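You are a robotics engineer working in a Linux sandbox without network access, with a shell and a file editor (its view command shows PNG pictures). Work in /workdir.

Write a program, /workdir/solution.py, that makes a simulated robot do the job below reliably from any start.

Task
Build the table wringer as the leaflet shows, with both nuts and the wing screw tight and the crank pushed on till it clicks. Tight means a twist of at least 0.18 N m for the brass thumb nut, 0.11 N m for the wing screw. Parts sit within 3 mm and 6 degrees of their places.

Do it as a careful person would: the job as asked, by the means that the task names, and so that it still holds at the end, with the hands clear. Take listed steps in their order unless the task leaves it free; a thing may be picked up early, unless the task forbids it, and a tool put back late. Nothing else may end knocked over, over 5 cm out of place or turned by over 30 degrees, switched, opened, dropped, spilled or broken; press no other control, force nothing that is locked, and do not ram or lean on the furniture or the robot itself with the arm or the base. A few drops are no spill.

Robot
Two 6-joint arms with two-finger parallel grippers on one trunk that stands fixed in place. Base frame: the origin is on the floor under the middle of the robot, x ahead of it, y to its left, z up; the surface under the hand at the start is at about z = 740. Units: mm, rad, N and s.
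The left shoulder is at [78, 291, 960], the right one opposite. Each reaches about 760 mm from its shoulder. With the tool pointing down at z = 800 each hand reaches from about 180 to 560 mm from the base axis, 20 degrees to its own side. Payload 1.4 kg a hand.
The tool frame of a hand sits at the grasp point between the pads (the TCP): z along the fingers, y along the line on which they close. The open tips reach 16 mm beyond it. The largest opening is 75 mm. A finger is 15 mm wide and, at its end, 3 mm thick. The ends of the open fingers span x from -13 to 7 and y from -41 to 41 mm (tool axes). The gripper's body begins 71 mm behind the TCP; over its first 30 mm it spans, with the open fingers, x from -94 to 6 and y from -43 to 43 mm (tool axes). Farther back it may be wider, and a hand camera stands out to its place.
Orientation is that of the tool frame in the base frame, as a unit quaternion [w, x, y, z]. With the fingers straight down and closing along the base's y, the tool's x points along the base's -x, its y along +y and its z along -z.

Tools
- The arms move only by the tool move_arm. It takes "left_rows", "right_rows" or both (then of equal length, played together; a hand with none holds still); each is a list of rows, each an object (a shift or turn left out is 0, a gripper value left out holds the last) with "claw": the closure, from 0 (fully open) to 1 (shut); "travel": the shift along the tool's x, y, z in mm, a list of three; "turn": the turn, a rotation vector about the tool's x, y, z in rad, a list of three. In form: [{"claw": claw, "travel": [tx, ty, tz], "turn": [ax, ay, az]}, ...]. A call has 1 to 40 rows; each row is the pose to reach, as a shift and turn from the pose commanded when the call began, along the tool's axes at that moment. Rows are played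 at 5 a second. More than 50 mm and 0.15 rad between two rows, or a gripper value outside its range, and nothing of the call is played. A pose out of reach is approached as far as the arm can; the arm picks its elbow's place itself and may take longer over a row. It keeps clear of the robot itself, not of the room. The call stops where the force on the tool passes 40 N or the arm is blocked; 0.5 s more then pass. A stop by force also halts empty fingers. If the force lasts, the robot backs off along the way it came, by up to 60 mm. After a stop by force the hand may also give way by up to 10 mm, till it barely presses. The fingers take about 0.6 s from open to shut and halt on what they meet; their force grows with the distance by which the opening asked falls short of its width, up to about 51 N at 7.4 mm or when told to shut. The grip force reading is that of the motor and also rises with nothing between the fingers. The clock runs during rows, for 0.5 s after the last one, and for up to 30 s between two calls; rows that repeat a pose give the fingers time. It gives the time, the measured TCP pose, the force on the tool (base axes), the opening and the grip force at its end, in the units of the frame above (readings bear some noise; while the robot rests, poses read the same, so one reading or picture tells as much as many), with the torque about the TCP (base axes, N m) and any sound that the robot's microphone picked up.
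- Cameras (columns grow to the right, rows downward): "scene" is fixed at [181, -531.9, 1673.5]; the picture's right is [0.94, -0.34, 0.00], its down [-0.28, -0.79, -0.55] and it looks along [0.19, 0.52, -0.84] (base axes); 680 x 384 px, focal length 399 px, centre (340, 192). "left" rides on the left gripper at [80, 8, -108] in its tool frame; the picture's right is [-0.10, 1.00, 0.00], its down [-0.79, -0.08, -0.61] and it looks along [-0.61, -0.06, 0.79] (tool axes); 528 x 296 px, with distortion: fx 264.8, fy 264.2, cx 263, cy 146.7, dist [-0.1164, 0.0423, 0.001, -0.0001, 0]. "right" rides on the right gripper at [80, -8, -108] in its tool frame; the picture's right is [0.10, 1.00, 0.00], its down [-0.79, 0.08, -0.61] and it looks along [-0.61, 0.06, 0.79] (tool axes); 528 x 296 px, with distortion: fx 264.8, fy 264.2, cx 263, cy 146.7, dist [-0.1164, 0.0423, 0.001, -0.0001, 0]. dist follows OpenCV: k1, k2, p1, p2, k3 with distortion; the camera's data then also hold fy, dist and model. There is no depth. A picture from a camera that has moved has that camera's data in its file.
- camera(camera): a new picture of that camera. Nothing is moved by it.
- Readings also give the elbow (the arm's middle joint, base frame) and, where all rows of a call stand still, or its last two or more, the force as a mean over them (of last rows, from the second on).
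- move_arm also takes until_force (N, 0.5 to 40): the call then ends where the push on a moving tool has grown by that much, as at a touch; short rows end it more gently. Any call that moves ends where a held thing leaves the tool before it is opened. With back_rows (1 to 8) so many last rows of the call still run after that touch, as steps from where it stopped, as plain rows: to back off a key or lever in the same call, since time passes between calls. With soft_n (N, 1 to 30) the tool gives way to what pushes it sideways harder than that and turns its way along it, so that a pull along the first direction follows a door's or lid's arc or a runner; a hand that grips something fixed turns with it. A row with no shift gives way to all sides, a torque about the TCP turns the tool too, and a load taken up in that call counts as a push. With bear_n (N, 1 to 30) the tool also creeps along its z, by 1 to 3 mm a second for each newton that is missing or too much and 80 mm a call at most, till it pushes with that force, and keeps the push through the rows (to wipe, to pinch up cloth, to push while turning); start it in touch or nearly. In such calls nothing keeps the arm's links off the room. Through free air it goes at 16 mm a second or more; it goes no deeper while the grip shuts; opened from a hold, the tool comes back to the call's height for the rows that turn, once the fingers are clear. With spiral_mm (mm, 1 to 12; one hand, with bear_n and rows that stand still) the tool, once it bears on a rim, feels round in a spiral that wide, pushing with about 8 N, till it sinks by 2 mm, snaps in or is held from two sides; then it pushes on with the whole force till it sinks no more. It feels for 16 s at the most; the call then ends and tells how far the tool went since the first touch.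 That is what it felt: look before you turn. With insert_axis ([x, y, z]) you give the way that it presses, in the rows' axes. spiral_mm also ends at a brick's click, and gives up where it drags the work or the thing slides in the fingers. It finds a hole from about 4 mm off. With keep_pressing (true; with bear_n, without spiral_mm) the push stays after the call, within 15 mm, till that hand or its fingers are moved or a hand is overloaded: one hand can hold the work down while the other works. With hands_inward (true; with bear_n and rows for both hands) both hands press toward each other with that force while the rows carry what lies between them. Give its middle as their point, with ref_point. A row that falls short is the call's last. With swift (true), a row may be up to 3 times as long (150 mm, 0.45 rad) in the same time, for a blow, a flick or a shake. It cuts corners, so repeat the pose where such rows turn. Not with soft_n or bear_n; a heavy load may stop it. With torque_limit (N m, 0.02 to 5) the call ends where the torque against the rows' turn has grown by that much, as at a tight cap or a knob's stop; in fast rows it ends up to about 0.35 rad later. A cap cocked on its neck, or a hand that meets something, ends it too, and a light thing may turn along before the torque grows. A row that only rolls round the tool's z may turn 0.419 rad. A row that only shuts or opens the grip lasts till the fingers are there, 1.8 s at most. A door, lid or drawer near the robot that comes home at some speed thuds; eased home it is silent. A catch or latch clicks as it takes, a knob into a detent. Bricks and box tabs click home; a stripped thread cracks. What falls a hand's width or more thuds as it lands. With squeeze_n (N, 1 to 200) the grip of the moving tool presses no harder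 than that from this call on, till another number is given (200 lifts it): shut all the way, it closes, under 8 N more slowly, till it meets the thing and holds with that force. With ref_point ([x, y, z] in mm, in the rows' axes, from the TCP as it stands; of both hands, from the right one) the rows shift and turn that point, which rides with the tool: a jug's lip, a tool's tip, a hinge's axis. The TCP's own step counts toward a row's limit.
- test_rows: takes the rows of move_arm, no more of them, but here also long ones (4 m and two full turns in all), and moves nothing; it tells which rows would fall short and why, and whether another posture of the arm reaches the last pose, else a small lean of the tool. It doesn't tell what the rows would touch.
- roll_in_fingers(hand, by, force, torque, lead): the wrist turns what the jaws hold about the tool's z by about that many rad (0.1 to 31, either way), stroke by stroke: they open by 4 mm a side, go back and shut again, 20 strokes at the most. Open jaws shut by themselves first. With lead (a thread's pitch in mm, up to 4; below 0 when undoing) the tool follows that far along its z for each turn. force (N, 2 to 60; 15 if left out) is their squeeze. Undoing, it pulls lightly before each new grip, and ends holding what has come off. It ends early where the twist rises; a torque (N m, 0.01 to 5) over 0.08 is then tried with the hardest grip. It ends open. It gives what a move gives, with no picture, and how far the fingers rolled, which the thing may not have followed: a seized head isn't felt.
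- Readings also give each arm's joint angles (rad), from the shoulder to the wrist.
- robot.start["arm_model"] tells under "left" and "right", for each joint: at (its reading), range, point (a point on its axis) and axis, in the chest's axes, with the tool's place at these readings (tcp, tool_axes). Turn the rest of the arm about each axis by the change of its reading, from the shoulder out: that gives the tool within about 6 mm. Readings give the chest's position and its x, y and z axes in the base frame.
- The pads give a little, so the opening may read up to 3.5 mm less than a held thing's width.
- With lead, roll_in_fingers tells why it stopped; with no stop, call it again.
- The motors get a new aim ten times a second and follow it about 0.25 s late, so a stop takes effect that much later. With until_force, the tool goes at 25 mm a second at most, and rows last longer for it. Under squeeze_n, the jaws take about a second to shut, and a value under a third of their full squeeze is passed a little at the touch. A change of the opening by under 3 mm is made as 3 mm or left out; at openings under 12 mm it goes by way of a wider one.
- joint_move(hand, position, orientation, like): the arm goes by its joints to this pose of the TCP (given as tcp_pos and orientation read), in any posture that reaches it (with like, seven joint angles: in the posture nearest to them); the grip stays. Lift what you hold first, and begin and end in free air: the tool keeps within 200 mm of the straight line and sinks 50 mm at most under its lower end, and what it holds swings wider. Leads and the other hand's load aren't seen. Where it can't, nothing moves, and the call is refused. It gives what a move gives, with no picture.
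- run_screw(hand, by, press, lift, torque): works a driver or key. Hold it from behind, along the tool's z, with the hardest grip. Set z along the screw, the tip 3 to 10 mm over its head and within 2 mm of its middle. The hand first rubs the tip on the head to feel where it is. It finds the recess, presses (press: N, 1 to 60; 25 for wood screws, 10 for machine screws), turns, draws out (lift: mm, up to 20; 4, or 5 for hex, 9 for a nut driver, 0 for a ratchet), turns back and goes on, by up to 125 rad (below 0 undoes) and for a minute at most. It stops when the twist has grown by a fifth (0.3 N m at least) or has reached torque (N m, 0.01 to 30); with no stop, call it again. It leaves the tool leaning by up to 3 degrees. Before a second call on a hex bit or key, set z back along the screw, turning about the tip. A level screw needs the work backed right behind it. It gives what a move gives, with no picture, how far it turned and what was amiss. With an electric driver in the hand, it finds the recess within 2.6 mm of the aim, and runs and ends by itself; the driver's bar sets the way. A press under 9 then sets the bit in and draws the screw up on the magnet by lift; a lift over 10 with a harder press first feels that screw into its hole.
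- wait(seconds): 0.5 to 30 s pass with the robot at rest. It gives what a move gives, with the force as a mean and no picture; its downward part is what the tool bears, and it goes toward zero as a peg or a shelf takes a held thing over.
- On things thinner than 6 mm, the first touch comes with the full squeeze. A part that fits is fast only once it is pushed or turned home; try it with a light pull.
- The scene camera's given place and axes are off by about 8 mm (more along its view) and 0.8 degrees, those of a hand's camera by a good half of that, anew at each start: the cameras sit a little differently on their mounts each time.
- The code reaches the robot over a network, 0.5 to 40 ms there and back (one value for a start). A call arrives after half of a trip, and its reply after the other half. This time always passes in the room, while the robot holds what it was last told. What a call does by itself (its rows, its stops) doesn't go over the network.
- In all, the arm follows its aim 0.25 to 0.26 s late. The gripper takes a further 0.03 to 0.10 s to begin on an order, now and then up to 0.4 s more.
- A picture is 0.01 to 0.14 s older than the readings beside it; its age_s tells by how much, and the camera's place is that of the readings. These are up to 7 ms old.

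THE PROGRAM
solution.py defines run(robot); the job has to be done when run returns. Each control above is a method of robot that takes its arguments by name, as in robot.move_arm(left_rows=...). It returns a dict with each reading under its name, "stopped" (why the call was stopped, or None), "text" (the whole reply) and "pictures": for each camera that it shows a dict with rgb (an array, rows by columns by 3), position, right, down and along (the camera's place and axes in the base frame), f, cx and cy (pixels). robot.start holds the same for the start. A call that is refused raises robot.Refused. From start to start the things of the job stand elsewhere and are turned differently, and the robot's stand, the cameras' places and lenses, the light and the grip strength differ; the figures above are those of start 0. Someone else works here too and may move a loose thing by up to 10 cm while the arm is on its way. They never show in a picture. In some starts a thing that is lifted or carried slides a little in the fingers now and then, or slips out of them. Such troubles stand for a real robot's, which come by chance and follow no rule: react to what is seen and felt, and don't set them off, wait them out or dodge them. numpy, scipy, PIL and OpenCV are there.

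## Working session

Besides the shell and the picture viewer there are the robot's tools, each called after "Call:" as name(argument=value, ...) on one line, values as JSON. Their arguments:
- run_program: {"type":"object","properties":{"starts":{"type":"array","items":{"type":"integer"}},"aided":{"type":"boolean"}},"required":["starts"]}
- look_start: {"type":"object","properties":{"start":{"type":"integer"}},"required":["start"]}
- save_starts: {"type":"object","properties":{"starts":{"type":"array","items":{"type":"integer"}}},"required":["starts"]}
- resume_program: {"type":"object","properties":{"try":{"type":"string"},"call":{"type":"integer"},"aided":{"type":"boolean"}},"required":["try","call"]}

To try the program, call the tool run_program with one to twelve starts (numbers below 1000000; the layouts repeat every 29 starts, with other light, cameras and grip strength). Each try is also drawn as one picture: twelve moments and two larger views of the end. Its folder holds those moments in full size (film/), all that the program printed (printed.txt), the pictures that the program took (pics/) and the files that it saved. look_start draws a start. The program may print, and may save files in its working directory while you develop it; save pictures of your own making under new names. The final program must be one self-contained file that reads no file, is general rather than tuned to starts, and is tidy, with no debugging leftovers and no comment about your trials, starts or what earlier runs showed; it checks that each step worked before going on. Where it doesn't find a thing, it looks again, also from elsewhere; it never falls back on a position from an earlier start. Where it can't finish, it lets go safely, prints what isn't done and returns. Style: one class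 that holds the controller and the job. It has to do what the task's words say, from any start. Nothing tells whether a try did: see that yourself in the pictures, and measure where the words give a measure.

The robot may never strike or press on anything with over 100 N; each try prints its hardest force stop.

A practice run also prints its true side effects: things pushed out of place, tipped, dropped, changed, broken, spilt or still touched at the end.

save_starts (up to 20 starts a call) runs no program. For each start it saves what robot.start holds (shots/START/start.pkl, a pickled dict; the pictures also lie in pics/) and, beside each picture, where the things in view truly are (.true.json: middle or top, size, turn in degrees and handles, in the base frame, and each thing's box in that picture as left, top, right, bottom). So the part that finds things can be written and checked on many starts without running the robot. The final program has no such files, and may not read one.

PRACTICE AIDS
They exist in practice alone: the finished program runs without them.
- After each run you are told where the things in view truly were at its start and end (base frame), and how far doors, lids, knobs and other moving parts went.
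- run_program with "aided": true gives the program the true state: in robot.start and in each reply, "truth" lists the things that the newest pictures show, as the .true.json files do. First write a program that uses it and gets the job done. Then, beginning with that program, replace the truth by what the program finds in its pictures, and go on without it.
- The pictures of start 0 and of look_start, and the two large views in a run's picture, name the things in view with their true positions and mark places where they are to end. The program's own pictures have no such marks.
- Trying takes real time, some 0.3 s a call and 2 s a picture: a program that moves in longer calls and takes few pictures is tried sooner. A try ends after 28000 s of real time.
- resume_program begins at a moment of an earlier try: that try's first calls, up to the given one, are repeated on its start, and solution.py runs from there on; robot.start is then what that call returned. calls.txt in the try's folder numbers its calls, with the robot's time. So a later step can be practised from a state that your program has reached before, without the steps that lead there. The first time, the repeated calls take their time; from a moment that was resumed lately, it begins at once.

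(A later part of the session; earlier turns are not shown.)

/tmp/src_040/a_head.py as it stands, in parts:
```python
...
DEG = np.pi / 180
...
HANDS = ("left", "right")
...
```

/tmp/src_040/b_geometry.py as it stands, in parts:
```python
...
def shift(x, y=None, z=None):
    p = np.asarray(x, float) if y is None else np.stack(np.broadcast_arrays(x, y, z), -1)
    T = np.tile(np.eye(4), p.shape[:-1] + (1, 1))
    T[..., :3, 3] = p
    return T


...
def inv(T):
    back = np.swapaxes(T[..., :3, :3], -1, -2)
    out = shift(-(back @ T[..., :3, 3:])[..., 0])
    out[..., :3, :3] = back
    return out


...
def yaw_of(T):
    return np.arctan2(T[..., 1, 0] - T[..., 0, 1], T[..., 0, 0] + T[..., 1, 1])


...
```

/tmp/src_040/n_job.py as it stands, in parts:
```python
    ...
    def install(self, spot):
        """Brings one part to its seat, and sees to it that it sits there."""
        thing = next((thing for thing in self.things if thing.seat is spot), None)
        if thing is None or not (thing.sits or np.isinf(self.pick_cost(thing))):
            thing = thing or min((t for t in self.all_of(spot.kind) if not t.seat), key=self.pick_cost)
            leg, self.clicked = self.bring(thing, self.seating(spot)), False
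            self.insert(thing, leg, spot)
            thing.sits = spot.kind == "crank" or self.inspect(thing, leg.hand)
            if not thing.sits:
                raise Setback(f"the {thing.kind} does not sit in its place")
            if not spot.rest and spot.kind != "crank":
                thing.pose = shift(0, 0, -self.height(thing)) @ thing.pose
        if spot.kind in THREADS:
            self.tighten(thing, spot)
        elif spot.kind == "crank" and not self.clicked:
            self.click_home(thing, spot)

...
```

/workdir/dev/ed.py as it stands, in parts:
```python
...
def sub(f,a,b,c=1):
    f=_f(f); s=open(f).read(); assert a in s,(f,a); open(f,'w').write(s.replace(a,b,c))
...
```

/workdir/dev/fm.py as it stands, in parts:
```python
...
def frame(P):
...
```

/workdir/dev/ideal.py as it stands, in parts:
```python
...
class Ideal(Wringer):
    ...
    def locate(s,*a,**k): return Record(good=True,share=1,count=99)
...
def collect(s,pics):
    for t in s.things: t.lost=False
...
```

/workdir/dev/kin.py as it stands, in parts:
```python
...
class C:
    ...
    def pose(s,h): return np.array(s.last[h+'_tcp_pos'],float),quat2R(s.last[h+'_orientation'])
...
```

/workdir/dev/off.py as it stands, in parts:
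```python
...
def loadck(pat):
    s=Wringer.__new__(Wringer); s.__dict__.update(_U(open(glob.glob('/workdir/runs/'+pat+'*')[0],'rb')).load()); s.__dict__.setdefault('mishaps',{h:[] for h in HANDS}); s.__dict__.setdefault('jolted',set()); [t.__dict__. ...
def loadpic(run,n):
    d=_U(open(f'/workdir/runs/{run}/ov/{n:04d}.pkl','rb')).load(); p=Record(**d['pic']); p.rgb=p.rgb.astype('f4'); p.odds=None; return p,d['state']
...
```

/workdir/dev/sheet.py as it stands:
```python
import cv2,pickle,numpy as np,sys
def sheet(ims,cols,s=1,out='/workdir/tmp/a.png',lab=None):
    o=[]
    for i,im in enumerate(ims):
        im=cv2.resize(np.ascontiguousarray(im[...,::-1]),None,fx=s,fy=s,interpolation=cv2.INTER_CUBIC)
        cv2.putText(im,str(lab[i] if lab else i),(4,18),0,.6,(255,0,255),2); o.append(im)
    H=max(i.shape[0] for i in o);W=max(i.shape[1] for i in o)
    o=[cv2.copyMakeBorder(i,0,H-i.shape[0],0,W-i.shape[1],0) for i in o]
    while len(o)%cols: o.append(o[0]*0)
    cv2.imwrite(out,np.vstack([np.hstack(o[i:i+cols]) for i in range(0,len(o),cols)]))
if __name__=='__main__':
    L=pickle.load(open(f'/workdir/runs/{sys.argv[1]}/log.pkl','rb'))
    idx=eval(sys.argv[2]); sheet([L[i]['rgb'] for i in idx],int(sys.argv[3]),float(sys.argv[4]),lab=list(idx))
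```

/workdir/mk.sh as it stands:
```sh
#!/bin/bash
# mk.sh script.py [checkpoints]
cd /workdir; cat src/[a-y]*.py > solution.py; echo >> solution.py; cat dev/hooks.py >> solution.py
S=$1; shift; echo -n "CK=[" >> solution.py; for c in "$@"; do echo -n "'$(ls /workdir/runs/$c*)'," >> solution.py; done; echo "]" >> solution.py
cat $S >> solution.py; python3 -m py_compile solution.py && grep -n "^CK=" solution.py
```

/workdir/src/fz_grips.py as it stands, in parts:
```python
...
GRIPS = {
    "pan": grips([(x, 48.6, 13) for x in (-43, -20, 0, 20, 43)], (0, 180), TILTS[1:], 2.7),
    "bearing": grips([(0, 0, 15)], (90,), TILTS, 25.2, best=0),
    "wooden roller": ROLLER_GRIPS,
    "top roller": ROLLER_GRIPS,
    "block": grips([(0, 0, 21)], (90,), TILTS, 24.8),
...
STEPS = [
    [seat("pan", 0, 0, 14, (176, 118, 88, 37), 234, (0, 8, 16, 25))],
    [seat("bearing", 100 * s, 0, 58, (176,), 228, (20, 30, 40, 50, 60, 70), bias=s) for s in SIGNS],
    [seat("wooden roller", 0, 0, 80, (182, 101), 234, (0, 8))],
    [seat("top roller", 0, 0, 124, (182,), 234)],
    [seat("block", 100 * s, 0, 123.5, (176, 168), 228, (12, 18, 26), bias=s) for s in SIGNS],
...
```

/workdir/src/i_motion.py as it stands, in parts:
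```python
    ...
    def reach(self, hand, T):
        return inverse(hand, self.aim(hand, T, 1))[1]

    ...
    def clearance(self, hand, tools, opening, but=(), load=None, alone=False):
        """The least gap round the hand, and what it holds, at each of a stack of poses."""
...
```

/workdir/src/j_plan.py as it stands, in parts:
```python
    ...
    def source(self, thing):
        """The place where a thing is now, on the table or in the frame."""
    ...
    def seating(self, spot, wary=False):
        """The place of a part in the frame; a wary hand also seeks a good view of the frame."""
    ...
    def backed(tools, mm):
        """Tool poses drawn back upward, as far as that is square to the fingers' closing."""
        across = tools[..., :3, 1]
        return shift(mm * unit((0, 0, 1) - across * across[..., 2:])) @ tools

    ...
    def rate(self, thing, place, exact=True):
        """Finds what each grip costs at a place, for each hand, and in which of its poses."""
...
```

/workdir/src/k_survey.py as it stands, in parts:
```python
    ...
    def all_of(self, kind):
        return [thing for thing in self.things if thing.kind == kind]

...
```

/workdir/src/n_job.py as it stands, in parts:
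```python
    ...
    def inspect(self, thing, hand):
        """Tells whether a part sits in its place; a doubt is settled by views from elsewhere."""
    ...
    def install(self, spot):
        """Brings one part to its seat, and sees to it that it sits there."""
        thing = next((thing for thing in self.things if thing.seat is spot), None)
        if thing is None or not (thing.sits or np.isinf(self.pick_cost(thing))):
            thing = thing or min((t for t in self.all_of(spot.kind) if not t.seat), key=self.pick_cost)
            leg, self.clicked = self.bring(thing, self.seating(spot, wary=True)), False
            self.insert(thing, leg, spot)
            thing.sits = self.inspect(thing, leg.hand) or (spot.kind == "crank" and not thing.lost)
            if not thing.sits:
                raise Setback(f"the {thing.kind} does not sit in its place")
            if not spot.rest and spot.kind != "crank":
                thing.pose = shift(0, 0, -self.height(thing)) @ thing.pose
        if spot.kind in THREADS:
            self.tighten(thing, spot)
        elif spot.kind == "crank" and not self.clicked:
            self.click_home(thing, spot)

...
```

```bash
cd /workdir && cat dev/hooks.py dev/off.py dev/allideal.sh dev/lg.sh; ls dev; tail -40 runs/040_start123/log.txt | cut -c1-200
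```

```text
# development hooks, appended to the concatenated source
import pickle as _pk, time as _t, os as _os, traceback as _tb, glob as _glob
np.set_printoptions(suppress=True,precision=1,linewidth=200)
class _Count:
    def __init__(s,r,n): s._r=r; s.n=n; s.Refused=r.Refused; s.start=r.start; s.truth=None
    def __getattr__(s,k):
        f=getattr(s._r,k)
        def g(**a):
            s.n+=1; r=f(**a); s.truth=r.get('truth') or s.truth; return r
        return g
class _P(_pk.Pickler):
    def persistent_id(s,o):
        if isinstance(o,Record):
            for k,m in SHAPES.items():
                if o is m: return k
            for i,st in enumerate(STEPS):
                for j,m in enumerate(st):
                    if o is m: return (i,j)
class _U(_pk.Unpickler):
    def persistent_load(s,k): return SHAPES[k] if isinstance(k,str) else STEPS[k[0]][k[1]]
def LOG(*a):
    with open('log.txt','a') as f: print(*a,file=f)
def dd(T): v=untwist(T); return f'{v[:3]} {v[3:]/DEG}'
class Dev(Wringer):
    def __init__(s,robot,ck=None):
        s.npic=0; s.last=None
        if ck:
            s.__dict__.update(_U(open(ck,'rb')).load()); s.robot=_Count(robot,s.n); s.npic=0; s.__dict__.setdefault('clicked',False); s.__dict__.setdefault('bearable',POOR); s.__dict__.setdefault('mishaps',{h:[] for h in HANDS})
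            for t in s.things: t.__dict__.setdefault('sits',bool(t.seat)); t.__dict__.setdefault('unsure',False); t.__dict__.setdefault('snags',0)
            s.__dict__.setdefault('jolted',set())
        else: super().__init__(_Count(robot,0))
        s.t0=_t.process_time()
    def log(s,*a): LOG(f"{s.robot.n} {s.reply['time']:.0f}s",*a)
    def ck(s,name):
        s.n=s.robot.n; d={k:v for k,v in s.__dict__.items() if k not in('robot','last')}; d['reply']={k:v for k,v in s.reply.items() if k not in('pictures',)}
        _P(open(f'ck{s.n:04d}_{name}.pkl','wb')).dump(d); s.log('CK',name,f'cpu {_t.process_time()-s.t0:.0f} rss {__import__("resource").getrusage(0).ru_maxrss//1024}')
    def call(s,c,**a):
        r=super().call(c,**a); t=r['text'].split('head pan')[0]
        if r['stopped'] or c!='move_arm' or 'reach' in t or 'hear' in t or 'sound' in t.lower(): s.log('  >',c,'|',' '.join(l for l in t.split('\n') if not l.startswith(('left_','right_','chest','time:','left j','right j')))[:260])
        return r
    def flush(s):
        pic=s.last
        if pic is None: return
        s.last=None; im=cv2.resize((255*(pic.rgb/255.)**.8).astype('u1'),None,fx=2,fy=2,interpolation=cv2.INTER_CUBIC)
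        for f in pic.fits:
            if f.count:
                for u,ok in zip(f.uv,f.edges.found): cv2.circle(im,tuple((((u+.5)*2-.5)*16).astype(int)),12,(0,255,255) if ok else (255,0,255),-1,cv2.LINE_AA,4)
        cv2.putText(im,f'{pic.n} {pic.hand}',(4,20),0,.6,(255,0,255),2); _os.makedirs('ov',exist_ok=True); cv2.imwrite(f'ov/{pic.n:04d}.jpg',im[...,::-1],[1,90])
        _P(open(f'ov/{pic.n:04d}.pkl','wb')).dump(dict(pic={**{k:v for k,v in vars(pic).items() if k not in('odds','fits','rgb')},'rgb':pic.rgb.astype('u1')},state=pic.state))
    def snap(s): 
        import copy
        return dict(things=[copy.copy(t) for t in s.things],errors=copy.deepcopy(s.errors),cov=s.cov.astype('f4'),mount=s.mount,seen_at=dict(s.seen_at),truth=s.robot.truth)
    def look(s,h):
        s.flush(); p=super().look(h); p.fits=[]; p.n=s.robot.n; p.state=s.snap(); s.last=p; return p
    def note(s,pic,f):
        if f.count: f.uv=project(pic,apply(f.T,f.edges.points)); pic.fits.append(f)
    def measure(s,pic,th,*a,**k):
        T0=inv(s.eye(pic))@th.pose; f=super().measure(pic,th,*a,**k); s.note(pic,f)
        if s.table is not None: s.log(f'  meas {pic.n} {th.kind} share {f.share:.2f} n {f.count:.0f} sur {f.surprise:.0f} {"" if f.good else "BAD"}',dd(inv(T0)@f.T))
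        return f
    def check_load(s,h,pic,*a,**k):
        th=s.load[h]; g=th.gripped; f=super().check_load(h,pic,*a,**k); s.note(pic,f); s.log(f'  load {pic.n} {th.kind} share {f.share:.2f} n {f.count:.0f} w {s.width(h)}',dd(th.held@inv(g))); return f
    def plan(s,th,goal,*a,**k):
        t=_t.process_time(); L=super().plan(th,goal,*a,**k); g=GRIPS[th.kind]
        for l in L:
            k=norm((g.poses-l.grip).reshape(-1,16)).argmin(); s.log(f'PLAN {th.kind} {l.hand} cost {l.cost:.1f} tilt {g.tilts[k]} lean {g.leans[k]} at',apply(l.grip,[0,0,9]),l.start.pose[:3,3],'->',l.end.poses[l.last][:3,3],f'cpu {_t.process_time()-t:.1f}')
        return L
    def approach(s,h,T,*a,**k):
        n=s.robot.n; r=super().approach(h,T,*a,**k); s.log(f'  appr calls {s.robot.n-n} miss',(s.tool(h)-T)[:3,3],'F',s.reply[h+'_force']); return r
    def route(s,h,g,*a,**k):
        t=_t.process_time(); r=super().route(h,g,*a,**k); t=_t.process_time()-t
        if t>1 or r is None: s.log(f'  route cpu {t:.1f} rows',None if r is None else len(r))
        return r
    def go(s,h,g,*a,**k):
        super().go(h,g,*a,**k); m=(s.reading(h)-s.order[h])[:3,3]
        if norm(m[:2])>7 or abs(m[2])>10: s.log('  ARRIVAL',h,m)
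    def tug(s,th):
        h,T=s.rough_hold(th); p=th.pose[:3,3].copy(); s.log('TUG',th.kind,h,p,'z',(100*T[:3,2]).round(),'y',(100*T[:3,1]).round(),'reach',round(float(s.reach(h,T)),3)); super().tug(th); s.log('  tugged to',th.pose[:3,3])
    def swing(s,e,a,h,g,w):
        want=s.frame.pose@swinging(e,a,1.); s.log('SWING',e,round(a/DEG),h,w,dd(g)); super().swing(e,a,h,g,w); s.log('  frame',s.frame.pose[:2,3],round(yaw_of(s.frame.pose)/DEG),'miss',dd(inv(want)@s.frame.pose)); s.ck('swing')
    def walks(s,*b):
        W=super().walks(*b); s.log('walks',len(W),*[(round(float(w.cost),1),[(int(e),round(a/DEG)) for e,a in w.swings],[t.kind for t in w.in_way],w.pose[:2,3].round(),round(yaw_of(w.pose)/DEG)) for w in W[:1]]); return W
    def move(s,h,*a,**k):
        r=super().move(h,*a,**k)
        if getattr(s,'verb',0): s.log('    mv',dd(inv(s.order[h])@s.reading(h)),'dz',round((s.reading(h)-s.order[h])[2,3],1),'F',s.reply[h+'_force'],s.reply[h+'_torque'],s.width(h))
        return r
    def gauge(s,pic,th,hs):
        global seek
        o=seek; F=[]
        def sk(*a,**k): F.append(o(*a,**k)); return F[-1]
        seek=sk; h=super().gauge(pic,th,hs); seek=o
        f=max(F,key=lambda f:f.share*(f.count>=12)); s.note(pic,f)
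        s.log(f'  GAUGE {pic.n} {th.kind}',*h,' '.join(f'{f.share:.2f}/{f.count:.0f}' for f in F[:5]),untwist(inv(s.frame.pose@th.seat.pose)@s.eye(pic)@f.T)[3:]/DEG); return h
    def advance(s,leg,*a,**k):
        r=super().advance(leg,*a,**k); s.trace=getattr(s,'trace',[])+[s.offset(leg)]; return r
    def creep(s,leg,ax,mm,*a,**k):
        s.trace=[s.offset(leg)]; r=super().creep(leg,ax,mm,*a,**k); s.log(f'  creep to {mm:.1f}',r,' '.join('%.1f,%.1f,%.1f'%tuple(o) for o in s.trace[:1]+s.trace[1:][-5:]),'F',s.reply[leg.hand+'_force']); return r
    def feel(s,leg,*a,**k): o=s.offset(leg); r=super().feel(leg,*a,**k); s.log('  FEEL',r,o,s.offset(leg),s.reply[leg.hand+'_force']); return r
    def recover(s):
        if any(s.load.values()) or any(t.lost for t in s.things): s.log('RECOVER')
        super().recover()
    def set_fingers(s,h,o,**k):
        if k.get('squeeze_n')==200: s.log('    end of stroke tq',s.reply[h+'_torque'][2],'F',s.reply[h+'_force'],s.width(h))
        super().set_fingers(h,o,**k)
        if o==0 and not k: s.log('  shut',s.width(h),s.reply[h+'_force'])
    def install(s,sp):
        s.log('INSTALL',sp.kind,sp.pose[:3,3])
        try: super().install(sp)
        except Setback as e: s.log('SETBACK',e); raise
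        s.ck(sp.kind.replace(' ','')); s.done=getattr(s,'done',0)+1
    def job(s,upto=99):
        if s.frame is None: s.learn_cameras(); s.survey(); s.ck('survey')
        if not any(t.seat for t in s.things): s.persist(s.place_frame); s.ck('placed')
        L=[sp for st in STEPS for sp in st]; n=sum(bool(t.seat) for t in s.things)
        for sp in L[n-getattr(s,'redo',0):upto]: s.persist(s.install,sp)
        s.log('DONE'); s.withdraw(); print('BUILT')
    def next_walk(s):
        t=_t.process_time()
        try: return super().next_walk()
        finally: s.log(f'next_walk cpu {_t.process_time()-t:.0f}')
    def dump(s):
        for t in s.things: s.log('   ',t.kind,apply(t.pose,t.model.middle),round(yaw_of(t.pose)/DEG),'lost' if t.lost else '')
def run(robot):
    ck=None
    if robot.start['time']>0: ck=min(CK,key=lambda f:abs(_U(open(f,'rb')).load()['reply']['time']-robot.start['time']))
    assert ck or robot.start['time']==0
    s=Dev(robot,ck)
    try: script(s)
    except Exception: LOG(_tb.format_exc()); print('CRASH',_tb.format_exc().strip().split(chr(10))[-1]); s.ck('crash')
    s.flush()
"""offline helpers"""
import sys,pickle,glob,time,json; sys.path.insert(0,'/workdir/dev')
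exec(''.join(open(f).read() for f in sorted(glob.glob('/workdir/src/[a-y]*.py'))))
from sheet import sheet
np.set_printoptions(suppress=True,precision=2,linewidth=200)
def qpose(r,h):
    w,x,y,z=r[h+'_orientation']; T=shift(r[h+'_tcp_pos']); T[:3,:3]=Rotation.from_quat([x,y,z,w]).as_matrix(); return T
def blank():
    return Wringer(Record(start={k:v for h in HANDS for k,v in ((h+'_tcp_pos',PARKED[h][:3,3]),(h+'_orientation',np.roll(Rotation.from_matrix(PARKED[h][:3,:3]).as_quat(),1)),(h+'_width',75))}))
def offline(L,fing=None):
    s=blank()
    P=[]
    for h in HANDS:
        S=[p for p in L if p['cam']==h]
        m=np.array([inv(qpose(p['read'],h))@picture(p).given for p in S]); s.given[h]=m[0]@twist(np.median(untwist(inv(m[0])@m),0))
        s.mount[h],q=fit_mount(h,[(picture(p),p['read'][h+'_width']) for p in S[:8]])
    for p in L:
        if p['cam']=='scene': P.append(None); continue
        h=p['cam']; pic=picture(p); pic.hand=h; pic.q=inverse(h,pic.given@inv(s.given[h]))[0]; pic.hidden=hand_mask(pic,s.mount[h],p['read'][h+'_width']); pic.tag=p['tag']; pic.raw=p; P.append(pic)
    return s,P
def draw(pic,items,s=3,box=None,gam=.7,mask=False):
    im=(255*(pic.rgb/255.)**gam).astype('u1')
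    if mask: im[cv2.morphologyEx(pic.hidden.astype('u1'),cv2.MORPH_GRADIENT,np.ones((2,2)))>0]=(0,255,0)
    im=cv2.resize(im,None,fx=s,fy=s,interpolation=cv2.INTER_CUBIC)
    for i,(M,T) in enumerate(items):
        E=visible_edges(pic,M,T,[o for j,o in enumerate(items) if j!=i])
        for u in E.pixels: cv2.circle(im,tuple((((u+.5)*s-.5)*16).astype(int)),int(5*s),(255,0,255) if i%2==0 else (0,255,255),-1,cv2.LINE_AA,4)
    if box is not None: im=im[int(max(box[1],0)*s):int(box[3]*s),int(max(box[0],0)*s):int(box[2]*s)]
    return im
def crop(pic,M,T,size=330,others=()):
    u=project(pic,apply(T,M.corners)); a=np.clip(u.min(0)-8,0,[510,280]); b=np.clip(u.max(0)+8,a+10,[528,296]); im=draw(pic,[(M,T),*others],4,(*a,*b)); s=size/max(im.shape[:2]); return cv2.resize(im,None,fx=s,fy=s,interpolation=cv2.INTER_AREA)
exec(open('/workdir/dev/hooks.py').read().split('class Dev')[0].replace('precision=1','precision=2'))
def loadck(pat):
    s=Wringer.__new__(Wringer); s.__dict__.update(_U(open(glob.glob('/workdir/runs/'+pat+'*')[0],'rb')).load()); s.__dict__.setdefault('mishaps',{h:[] for h in HANDS}); s.__dict__.setdefault('jolted',set()); [t.__dict__.setdefault('snags',0) for t in s.things]; return s
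def loadpic(run,n):
    d=_U(open(f'/workdir/runs/{run}/ov/{n:04d}.pkl','rb')).load(); p=Record(**d['pic']); p.rgb=p.rgb.astype('f4'); p.odds=None; return p,d['state']
def allpics(run): return [loadpic(run,int(f[-8:-4]))[0] for f in sorted(glob.glob(f'/workdir/runs/{run}/ov/*.pkl'))]
#!/bin/bash
cd /workdir/dev; export OMP_NUM_THREADS=1
printf '%s\n' "$@" | xargs -P2 -I{} sh -c 'python3 ideal.py 0 {} 2>&1 | cut -c1-230 | tail -5 > ../tmp/ideal_$(echo {} | tr / _).txt'
for p in "$@"; do cat ../tmp/ideal_$(echo $p | tr / _).txt; done
#!/bin/bash
# lg.sh RUN [from-call] [to-call]
grep -v -e "meas .* frame" -e "appr calls" -e "end of stroke" -e "meas .* beam" /workdir/runs/$1/log.txt | awk -v a=${2:-0} -v b=${3:-99999} '($1+0>=a && $1+0<=b) || $1+0==0' | sed -e 's/  */ /g' | cut -c1-${W:-150}
__pycache__
allideal.sh
an3.py
bundle.py
cal0.py
cal1.py
clr.py
col.py
crops.py
det.py
dims.py
ed.py
far.py
feas.py
fixck.py
fm.py
fmap.py
fmap2.py
fmap3.py
fshow.py
gm.py
hooks.py
ideal.py
ins.py
kin.py
lays.py
lf.py
lg.sh
map2.py
mix.py
mosaic.py
off.py
ovc.py
ovs.py
plot.py
pm.py
pm2.py
rect.py
resurvey.py
s1.py
s10.py
s11.py
s12.py
s13.py
s2.py
s3.py
s4.py
s5.py
s6.py
s7.py
s8.py
s9.py
sheet.py
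t1.py
t21.py
t22.py
t23.py
t24.py
t30.py
tilt.py
top.py
vis.py
why.py
why2.py
wire.py
1430 2422s   meas 1430 beam share 0.82 n 45 sur 5  [ 0.  -0.5  0.6] [ 0.2 -0.2 -0. ]
1430 2422s   GAUGE 1430 crank None 0.21/171 0.21/181 0.17/158 [-0.   0.   0.3]
1432 2424s   meas 1432 frame share 0.28 n 189 sur 0 BAD [ 0.2 -0.4 -0.4] [-0.  -0.1  0.1]
1432 2424s   meas 1432 beam share 0.57 n 123 sur 1 BAD [-0.2 -0.6  0.6] [0.  0.1 0.1]
1432 2424s   meas 1432 frame share 0.65 n 188 sur 5  [-3.1 -4.9  1.2] [0.  0.3 0.6]
1432 2424s   meas 1432 beam share 0.92 n 118 sur 2  [-0.7  0.5  0.1] [ 0.1 -0.1 -0. ]
1432 2424s   GAUGE 1432 crank None 0.25/140 0.18/141 0.11/147 [ 0.1 -0.1 -0.1]
1434 2429s   meas 1434 frame share 0.68 n 235 sur 2  [-0.8 -0.3  0.3] [ 0.1  0.1 -0. ]
1434 2429s   meas 1434 beam share 0.00 n 0 sur 0 BAD [0. 0. 0.] [0. 0. 0.]
1436 2433s   meas 1436 frame share 0.67 n 84 sur 2  [ 0.8  0.7 -0.4] [-0.  -0.1 -0.1]
1438 2436s   meas 1438 frame share 0.47 n 265 sur 1 BAD [-0.7 -0.5  0.7] [-0.   0.1  0.1]
1438 2436s   meas 1438 frame share 0.61 n 268 sur 8 BAD [-3.5 -2.8  1.6] [-0.8  0.3 -0.5]
1440 2441s   meas 1440 frame share 0.51 n 268 sur 3 BAD [-0.1  1.7 -0.2] [ 0.  -0.  -0.2]
1440 2441s   meas 1440 beam share 0.00 n 0 sur 0 BAD [0. 0. 0.] [0. 0. 0.]
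1440 2441s   meas 1440 frame share 0.83 n 270 sur 2  [-3.1 -0.   1.4] [-0.4  0.4 -0.7]
1440 2441s   meas 1440 beam share 0.00 n 0 sur 0 BAD [0. 0. 0.] [0. 0. 0.]
1440 2441s SETBACK the crank does not click home
Traceback (most recent call last):
  File "solution.py", line 2868, in run
    try: script(s)
         ~~~~~~^^^
  File "solution.py", line 2872, in script
    def script(s): s.job()
                   ~~~~~^^
  File "solution.py", line 2855, in job
    for sp in L[n-getattr(s,'redo',0):upto]: s.persist(s.install,sp)
                                             ~~~~~~~~~^^^^^^^^^^^^^^
  File "solution.py", line 2706, in persist
    return action(*arguments)
  File "solution.py", line 2848, in install
    try: super().install(sp)
         ~~~~~~~~~~~~~~~^^^^
  File "solution.py", line 2680, in install
    self.click_home(thing, spot)
    ~~~~~~~~~~~~~~~^^^^^^^^^^^^^
  File "solution.py", line 2658, in click_home
    raise Setback("the crank does not click home")
<run_path>.Setback: the crank does not click home

1440 2441s CK crash cpu 252 rss 414
```

```bash
cd /workdir && export OMP_NUM_THREADS=1 && cat > tmp/e.py <<'EOF'
from ed import *
sub('n_job.py','''thing.sits = self.inspect(thing, leg.hand) or (spot.kind == "crank" and not thing.lost)''','''thing.sits = spot.kind == "crank" or self.inspect(thing, leg.hand)''')
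EOF
PYTHONPATH=dev python3 tmp/e.py; cat dev/ed.py; cat > tmp/t.py <<'EOF'
exec(open('/workdir/dev/off.py').read())
import os
def state(run,n,ck):
    s=loadck(run+'/ck*'+ck); p,st=loadpic(run,n); s.things=st['things']; s.errors=st['errors']; s.cov=st['cov'].astype(float); s.seen_at=st['seen_at']; s.frame=[t for t in s.things if t.kind=='frame'][0]; s.load=dict.fromkeys(HANDS); [t.__dict__.setdefault('snags',0) for t in s.things]; return s,p
s,p=state('040_start112',499,'toproller'); b=min(s.all_of('block'),key=lambda t:t.pose[0,3]); f=s.locate(p,b,.65,True); print(f.good,f.count,f.share)
for n in (1273,):
    s,p=state('040_start123',n,'guide'); c=s.all_of('crank')[0]; c.lost=True; s.collect([p]); print(n,c.lost,c.pose[:3,3],c.pose[2,2], yaw_of(c.pose)/DEG)
    print('frame',s.frame.pose[:3,3],yaw_of(s.frame.pose)/DEG, 'crank in frame',(inv(s.frame.pose)@c.pose))
    src=s.rate(c,s.source(c)); goal=s.rate(c,s.seating(STEPS[-1][0],True))
    g=GRIPS['crank']
    print(len(g.poses),'src',np.isfinite(src.rated).sum(1),'goal',np.isfinite(goal.rated).sum(1))
    for h in (0,1):
        print(h,[(k,g.tilts[k],round(src.rated[h,k],1)) for k in np.flatnonzero(np.isfinite(src.rated[h]))])
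        print(h,[(k,g.tilts[k],round(goal.rated[h,k],1)) for k in np.flatnonzero(np.isfinite(goal.rated[h]))])
EOF
python3 tmp/t.py
```

```text
import os
def _f(f): return '/workdir/'+f if '/' in f else f'/workdir/src/{f}.py'
def sub(f,a,b,c=1):
    f=_f(f); s=open(f).read(); assert a in s,(f,a); open(f,'w').write(s.replace(a,b,c))
def cut(f,a,b,new):
    f=_f(f); s=open(f).read(); i=s.index(a); j=s.index(b,i) if b else len(s); open(f,'w').write(s[:i]+new+s[j:])
True 16.68230380391176 0.9938517910054558
1273 False [297.02 -91.93 751.9 ] -1.0 0.0
frame [366.95  71.91 740.  ] -124.46471475731626 crank in frame [[  0.77  -0.64  -0.   174.65]
 [ -0.64  -0.77  -0.    35.05]
 [  0.     0.    -1.    11.9 ]
 [  0.     0.     0.     1.  ]]
150 src [ 7 11] goal [ 0 36]
0 [(np.int64(91), np.int64(10), np.float64(1.3)), (np.int64(110), np.int64(0), np.float64(0.9)), (np.int64(111), np.int64(0), np.float64(1.3)), (np.int64(132), np.int64(0), np.float64(0.2)), (np.int64(133), np.int64(0), np.float64(0.6)), (np.int64(146), np.int64(0), np.float64(1.0)), (np.int64(147), np.int64(0), np.float64(1.4))]
0 []
1 [(np.int64(108), np.int64(45), np.float64(0.6)), (np.int64(109), np.int64(45), np.float64(0.7)), (np.int64(127), np.int64(45), np.float64(1.9)), (np.int64(128), np.int64(45), np.float64(1.1)), (np.int64(129), np.int64(50), np.float64(0.4)), (np.int64(130), np.int64(50), np.float64(0.8)), (np.int64(131), np.int64(-10), np.float64(0.8)), (np.int64(142), np.int64(45), np.float64(12.6)), (np.int64(143), np.int64(50), np.float64(0.8)), (np.int64(144), np.int64(-10), np.float64(0.2)), (np.int64(145), np.int64(-10), np.float64(0.6))]
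1 [(np.int64(0), np.int64(-10), np.float64(4.3)), (np.int64(1), np.int64(0), np.float64(4.9)), (np.int64(2), np.int64(0), np.float64(4.0)), (np.int64(3), np.int64(10), np.float64(4.8)), (np.int64(4), np.int64(10), np.float64(4.2)), (np.int64(8), np.int64(0), np.float64(3.6)), (np.int64(9), np.int64(0), np.float64(3.5)), (np.int64(10), np.int64(10), np.float64(3.4)), (np.int64(11), np.int64(10), np.float64(3.3)), (np.int64(12), np.int64(20), np.float64(3.2)), (np.int64(13), np.int64(20), np.float64(3.3)), (np.int64(14), np.int64(30), np.float64(2.8)), (np.int64(15), np.int64(30), np.float64(3.3)), (np.int64(24), np.int64(0), np.float64(2.9)), (np.int64(25), np.int64(10), np.float64(2.2)), (np.int64(26), np.int64(10), np.float64(2.4)), (np.int64(27), np.int64(20), np.float64(1.7)), (np.int64(28), np.int64(20), np.float64(2.2)), (np.int64(29), np.int64(30), np.float64(1.7)), (np.int64(30), np.int64(30), np.float64(2.0)), (np.int64(31), np.int64(38), np.float64(1.9)), (np.int64(32), np.int64(38), np.float64(2.3)), (np.int64(33), np.int64(45), np.float64(13.9)), (np.int64(34), np.int64(45), np.float64(13.4)), (np.int64(45), np.int64(10), np.float64(1.9)), (np.int64(46), np.int64(20), np.float64(1.7)), (np.int64(47), np.int64(20), np.float64(1.8)), (np.int64(48), np.int64(30), np.float64(1.9)), (np.int64(49), np.int64(30), np.float64(1.9)), (np.int64(50), np.int64(38), np.float64(2.1)), (np.int64(51), np.int64(38), np.float64(1.8)), (np.int64(53), np.int64(45), np.float64(13.7)), (np.int64(65), np.int64(30), np.float64(1.9)), (np.int64(66), np.int64(38), np.float64(1.8)), (np.int64(67), np.int64(45), np.float64(3.0)), (np.int64(68), np.int64(50), np.float64(14.5))]Traceback (most recent call last):
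  File "/workdir/tmp/e.py", line 2, in <module>
    sub('n_job.py','''thing.sits = self.inspect(thing, leg.hand) or (spot.kind == "crank" and not thing.lost)''','''thing.sits = spot.kind == "crank" or self.inspect(thing, leg.hand)''')
    ~~~^^^^^^^^^^^^^^^^^^^^^^^^^^^^^^^^^^^^^^^^^^^^^^^^^^^^^^^^^^^^^^^^^^^^^^^^^^^^^^^^^^^^^^^^^^^^^^^^^^^^^^^^^^^^^^^^^^^^^^^^^^^^^^^^^^^^^^^^^^^^^^^^^^^^^^^^^^^^^^^^^^^^^^^^^^^^^^^^^^^
  File "/workdir/dev/ed.py", line 4, in sub
    f=_f(f); s=open(f).read(); assert a in s,(f,a); open(f,'w').write(s.replace(a,b,c))
               ~~~~^^^
FileNotFoundError: [Errno 2] No such file or directory: '/workdir/src/n_job.py.py'
```

```bash
cd /workdir && export OMP_NUM_THREADS=1 && sed -i "s/'n_job.py'/'n_job'/" tmp/e.py && PYTHONPATH=dev python3 tmp/e.py; cat > tmp/t.py <<'EOF'
exec(open('/workdir/dev/off.py').read())
import os
def state(run,n,ck):
    s=loadck(run+'/ck*'+ck); p,st=loadpic(run,n); s.things=st['things']; s.errors=st['errors']; s.cov=st['cov'].astype(float); s.seen_at=st['seen_at']; s.frame=[t for t in s.things if t.kind=='frame'][0]; s.load=dict.fromkeys(HANDS); [t.__dict__.setdefault('snags',0) for t in s.things]; return s,p
s,p=state('040_start123',1273,'guide'); c=s.all_of('crank')[0]; c.lost=True; s.collect([p])
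place=s.seating(STEPS[-1][0],True); g=GRIPS['crank']
tools=place.poses[:,None]@g.poses
for h in HANDS:
    r=np.min([s.reach(h,T) for T in (tools,shift(place.way[-1])@tools,s.backed(tools,35))],0)
    print(h,'reach ok',(r[:,:75]>.01).sum(1),(r[:,75:]>.01).sum(1))
    print(h,'reach ok0',(s.reach(h,tools)[:,75:]>.01).sum(1))
    i,j=np.nonzero(r>.01)
    gap=s.clearance(h,tools[i,j],13.5,[c],alone=True)
    for side in (0,1):
        m=(j>=75)==side
        print(side,[round(gap[m&(i==k)].max(initial=-99)) for k in range(19)])
EOF
python3 tmp/t.py
```

```text
left reach ok [ 0  0  0  0  0  0  0  0  0  0  0  0  3  8 19 23 29 34 38] [36 36 36 35 29 22 16  9  3  0  0  0  0  0  0  0  0  0  0]
left reach ok0 [36 36 36 35 29 22 16  9  3  0  0  0  0  0  0  0  0  0  0]
0 [-99, -99, -99, -99, -99, -99, -99, -99, -99, -99, -99, -99, -4, -3, -1, 1, 1, -1, -5]
1 [-11, -12, -12, -12, -78, -99, -97, -86, -77, -99, -99, -99, -99, -99, -99, -99, -99, -99, -99]
right reach ok [ 0  0  0  0  0  0  0  3 12 20 23 26 33 38 41 45 50 57 64] [67 75 68 61 55 48 42 38 33 26 20 16  8  3  0  0  0  0  0]
right reach ok0 [72 75 72 61 56 50 46 41 33 26 25 20  8  3  0  0  0  0  0]
0 [-99, -99, -99, -99, -99, -99, -99, 0, 4, 5, 5, 5, 6, 8, 9, 9, 9, 8, 0]
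1 [0, -1, -3, -4, -10, -10, -26, -39, -44, -57, -99, -99, -99, -99, -99, -99, -99, -99, -99]
```

```bash
cd /workdir && W=220 dev/lg.sh 040_start123 1215 1275 | head -50; for r in runs/03[4-9]* runs/040*; do grep -H -A14 "PLAN crank" $r/log.txt | grep -E "creep to -1|FEEL" | tail -1 | cut -c1-170; done
```

```text
1218 2084s creep to 12.0 True -0.3,-0.2,26.5 -0.0,0.1,19.6 -0.1,0.7,18.2 0.1,0.4,15.1 -0.1,1.0,13.9 0.2,0.3,12.7 F [-1.1, 0.0, 2.4]
1221 2087s creep to -1.0 False -0.8,0.6,3.2 -0.6,1.7,2.6 -0.6,1.3,2.1 F [-1.0, 0.9, 5.3]
1224 2090s GAUGE 1224 guide [ 0. 0.3 -1.3] 1.00/65 [ -0.6 -0.7 -60. ]
1224 2090s CK guide cpu 217 rss 414
1224 2090s INSTALL crank [118.5 0. 78. ]
1224 2090s PLAN crank right cost 5.9 tilt -10 lean 0 at [15.4 21.5 3. ] [ 186.9 -333.3 751.9] -> [300. -25.9 818. ] cpu 0.8
1228 2100s meas 1228 crank share 0.87 n 139 sur 0 [-0.1 -0.5 -0.2] [-0. 0. -0.2]
1231 2104s shut 7.1 [2.2, 1.4, 0.7]
1233 2107s load 1233 crank share 0.99 n 60 w 7.1 [-1.3 0.1 -0.5] [-0.2 2. -0.5]
1235 2110s load 1235 crank share 1.00 n 58 w 7.1 [-0.6 0.1 -0.5] [-0.2 1.2 -0.6]
1239 2114s load 1239 crank share 1.00 n 58 w 7.1 [-0.6 0.1 -0.4] [-0.2 1.2 -0.5]
1243 2119s creep to 13.5 True 27.8,1.4,0.3 22.9,0.1,0.4 18.8,0.1,-0.2 15.6,-0.2,0.7 11.2,-0.1,1.4 F [-6.5, -3.0, 2.1]
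1247 2123s creep to -1.0 True 4.1,-0.4,1.3 1.5,-0.5,1.1 0.3,-1.0,1.0 -0.4,-1.5,0.9 F [-8.8, -8.6, 3.6]
1270 2152s GAUGE 1270 crank None 0.26/137 0.29/139 0.18/136 [-0.2 0.2 -0.4]
1273 2157s GAUGE 1273 crank None 0.22/180 0.20/179 0.23/188 [-0.2 -0.2 -0.3]
1275 2160s GAUGE 1275 crank None 0.22/203 0.17/174 0.19/185 [-0.2 -0.3 -0.1]
Traceback (most recent call last):
 File "solution.py", line 2868, in run
 try: script(s)
 ~~~~~~^^^
 File "solution.py", line 2872, in script
 def script(s): s.job()
 ~~~~~^^
 File "solution.py", line 2855, in job
 for sp in L[n-getattr(s,'redo',0):upto]: s.persist(s.install,sp)
 ~~~~~~~~~^^^^^^^^^^^^^^
 File "solution.py", line 2706, in persist
 return action(*arguments)
 File "solution.py", line 2848, in install
 try: super().install(sp)
 ~~~~~~~~~~~~~~~^^^^
 File "solution.py", line 2680, in install
 self.click_home(thing, spot)
 ~~~~~~~~~~~~~~~^^^^^^^^^^^^^
 File "solution.py", line 2658, in click_home
 raise Setback("the crank does not click home")
<run_path>.Setback: the crank does not click home

runs/034_start58/log.txt-1060 1880s   creep to -1.0 False 0.9,-0.3,1.9 1.0,-0.5,1.6 0.1,-0.8,1.2 F [3.7, 3.7, 5.0]
runs/038_start111/log.txt-1303 2233s   creep to -1.0 False 4.0,-0.1,-0.3 1.6,0.2,-0.2 1.4,0.1,0.2 0.9,-0.2,0.2 F [5.3, 4.7, -6.2]
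runs/040_start113/log.txt-1201 1987s   creep to -1.0 True 3.8,-0.2,0.6 2.5,-0.7,0.5 1.0,-1.0,0.2 -0.8,0.1,0.2 F [-13.1, -8.9, 1.7]
runs/040_start114/log.txt-1150 1967s   creep to -1.0 True 2.6,-1.0,1.2 2.2,-0.9,0.6 -0.3,-0.2,0.8 F [-9.1, -4.7, 2.9]
runs/040_start122/log.txt-1240 2122s   creep to -1.0 True 3.8,-0.0,0.6 2.8,-0.5,1.0 1.9,-0.1,0.7 1.1,-0.4,0.6 -0.1,-0.4,0.2 F [12.4, 2.3, -6.0]
runs/040_start123/log.txt-1247 2123s   creep to -1.0 True 4.1,-0.4,1.3 1.5,-0.5,1.1 0.3,-1.0,1.0 -0.4,-1.5,0.9 F [-8.8, -8.6, 3.6]
runs/040_start124/log.txt-1265 2134s   creep to -1.0 True 4.2,-0.2,0.1 2.2,0.3,-0.1 1.3,0.4,-0.0 -0.5,-0.1,-0.1 F [3.8, 6.5, -5.3]grep: runs/039_start112/log.txt: No such file or directory
grep: runs/039_start113/log.txt: No such file or directory
grep: runs/039_start114/log.txt: No such file or directory
grep: runs/039_start115/log.txt: No such file or directory
grep: runs/039_start117/log.txt: No such file or directory
grep: runs/039_start118/log.txt: No such file or directory
grep: runs/039_start125/log.txt: No such file or directory
grep: runs/039_start133/log.txt: No such file or directory
```

```bash
cd /workdir && cat dev/ideal.py; time dev/allideal.sh '040_start112/ck*survey' '040_start119/ck*survey' '040_start121/ck*survey' '040_start122/ck*survey' '040_start133/ck*survey' '040_start123/ck*survey'
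```

```text
"""the job's planning on an ideal robot"""
from off import *
RG=np.random.default_rng(int(__import__("os").environ.get("SEED",0)))
class Ideal(Wringer):
    T=0;N=0;V=True
    def say(s,*a):
        if s.V: print(f'{s.T:.0f}s cpu{time.process_time():.0f}',*a,flush=True)
    def reading(s,h): return s.order[h]
    def width(s,h): return s.w[h]
    def play(s,h,orders,opening=None,hold=2,**o):
        orders=list(orders); v=untwist(inv(np.array([s.order[h]]+orders[:-1]))@np.array(orders))
        if not o.get('swift'): assert norm(v[:,:3]).max()<50 and norm(v[:,3:]).max()<.15,v
        m=inverse(h,np.array(orders))[1].min()
        if m<0: s.say('OUT OF REACH',m,sys._getframe(2).f_code.co_name)
        s.order[h]=orders[-1]; s.T+=.2*(len(orders)+hold)+.5; s.N+=1
        if opening is not None: s.opening[h]=opening; s.w[h]=max(opening,s.expect_w); s.T+=.5
        return True
    def look(s,h): return Record(hand=h)
    def locate(s,*a,**k): return Record(good=True,share=1,count=99)
    def check_load(s,*a,**k): return Record(good=True,share=1,count=99)
    def pick(s,th,leg):
        s.expect_w=GRIPS[th.kind].width; s.picks+=1; return super().pick(th,leg)
    def swing(s,e,a,h,g,w):
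        s.expect_w=w; s.say('swing',e,round(a/DEG),h,w); s.swings+=1; super().swing(e,a,h,g,w); s.frame.pose=s.frame.pose@flat(*RG.normal(size=3)*(6,6,.035),0); s.say('  frame',s.frame.pose[:2,3].round(),round(yaw_of(s.frame.pose)/DEG))
    def plan(s,th,goal,*a,**k):
        try: L=super().plan(th,goal,*a,**k)
        except Setback:
            a=s.rate(th,s.resting(th,th.pose)); b=s.rate(th,s.resting(th,th.pose),False)
            near=sorted((round(float(norm((o.pose-th.pose)[:2,3]))),o.kind) for o in s.things if o is not th)[:2]
            print('  FAIL',th.kind,'at',th.pose[:3,3].round(),round(yaw_of(th.pose)/DEG),'start',a.rated.min(1),'reach only',b.rated.min(1),'goal',goal.rated.min(1),near,'frame',s.frame.pose[:2,3].round(),round(yaw_of(s.frame.pose)/DEG)); raise
        g=GRIPS[th.kind]; o=''
        for l in L:
            k=norm((g.poses-l.grip).reshape(-1,16)).argmin(); o+=f' [{l.hand} {l.cost:.1f} t{g.tilts[k]} l{g.leans[k]} -> {l.end.poses[l.last][:3,3].round()}]'
        s.say('plan',th.kind,th.pose[:2,3].round(),o); return L
    def walks(s,*b):
        t=time.time(); W=super().walks(*b); s.say('walks',len(W),f'{time.time()-t:.1f}s',*[(round(w.cost,1),[(int(e),round(a/DEG)) for e,a in w.swings],[t.kind for t in w.in_way],w.pose[:2,3].round(),round(yaw_of(w.pose)/DEG)) for w in W[:1]]); return W
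def ideal(pat):
    s=loadck(pat); s.__class__=Ideal; s.w=dict(s.opening); s.expect_w=0; s.picks=s.swings=0; s.reply={'stopped':None,'left_force':[0,0,0],'right_force':[0,0,0]}
    for t in s.things: t.__dict__.setdefault('sits',bool(t.seat)); t.unsure=False
    s.bearable=POOR; s.clicked=False; s.mishaps={h:[] for h in HANDS}
    if not s.all_of('leaflet'): s.add_thing('leaflet',flat(788,-57,0))
    return s
def click_home(s,c,sp):
    if s.pushing(c,sp) is None: raise Setback('no push')
Ideal.click_home=click_home
def gauge(s,pic,th,h): return h[0]*th.seat.axis,True
Ideal.gauge=gauge
def collect(s,pics):
    for t in s.things: t.lost=False
Ideal.collect=collect
def tug(s,th):
    s.expect_w=20; p=th.pose; s.picks+=1
    try: Wringer.tug(s,th)
    except Setback: print('  FAIL tug',th.kind,p[:2,3].round(),round(yaw_of(p)/DEG),'frame',s.frame.pose[:2,3].round(),round(yaw_of(s.frame.pose)/DEG)); raise
    print('  tug',th.kind,p[:2,3].round(),th.pose[:2,3].round(),flush=True)
Ideal.tug=tug
def tighten(s,th,sp):
    w=s.turning(th,sp); s.say('  turning',w and (w.hand,round(w.arc/DEG),round(w.merit))); th.pose=s.frame.pose@sp.pose
Ideal.tighten=tighten
def whole(pat,V=True):
    s=ideal(pat); s.V=V; s.persist(s.place_frame); s.say('placed',s.picks,s.swings); p=s.picks
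    for sp in [sp for st in STEPS for sp in st]: s.install(sp)
    s.V=True; s.say(pat[:11],'done picks',p,s.picks,'swings',s.swings,'calls',s.N,s.frame.pose[:2,3].round(),round(yaw_of(s.frame.pose)/DEG))
if __name__=='__main__':
    for p in sys.argv[2:]:
        try: whole(p,int(sys.argv[1]))
        except Setback as e: print(p,'SETBACK',e,flush=True)
  tug block [ 180. -114.] [195. -88.]
  tug block [570. -40.] [ 485. -125.]
  tug beam [198. 214.] [283. 129.]
1061s cpu62 040_start11 done picks 1 30 swings 1 calls 605 [409.  11.] 63
  tug screw [ 284. -219.] [ 329. -296.]
1340s cpu172 040_start11 done picks 7 36 swings 8 calls 752 [415.  40.] -112
1121s cpu64 040_start12 done picks 3 33 swings 1 calls 652 [400. 184.] 43
  tug beam [226. 155.] [256. 103.]
  tug screw [ 597. -289.] [ 477. -497.]
1101s cpu96 040_start12 done picks 3 31 swings 3 calls 634 [431. 142.] 32
  FAIL top roller at [642. 537. 770.] 90 start [4.33  inf] reach only [0.05  inf] goal [0.   0.18] [(41, 'cradle'), (82, 'wooden roller')] frame [386. 127.] -139
  FAIL top roller at [642. 537. 770.] 90 start [4.33  inf] reach only [0.05  inf] goal [0.   0.32] [(41, 'cradle'), (82, 'wooden roller')] frame [453. 155.] -148
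  FAIL top roller at [642. 537. 770.] 90 start [4.33  inf] reach only [0.05  inf] goal [0.   1.15] [(41, 'cradle'), (82, 'wooden roller')] frame [459. 172.] 121
  tug screw [ 666. -178.] [ 518. -326.]
1154s cpu312 040_start13 done picks 4 31 swings 5 calls 666 [422. 204.] 33
  tug beam [192. -38.] [250. -23.]
1076s cpu68 040_start12 done picks 4 30 swings 2 calls 622 [389.  59.] -126
real	8m8.691s
user	12m51.465s
sys	0m3.891s
```

```bash
cd /workdir && ./mk.sh dev/s10.py && df -h /workdir | tail -1 && free -m
```

```text
2947:CK=[]
/dev/vda        252G  6.3G   75G   8% /
               total        used        free      shared  buff/cache   available
Mem:            3984         384        2737          13        1103        3600
Swap:              0           0           0
```

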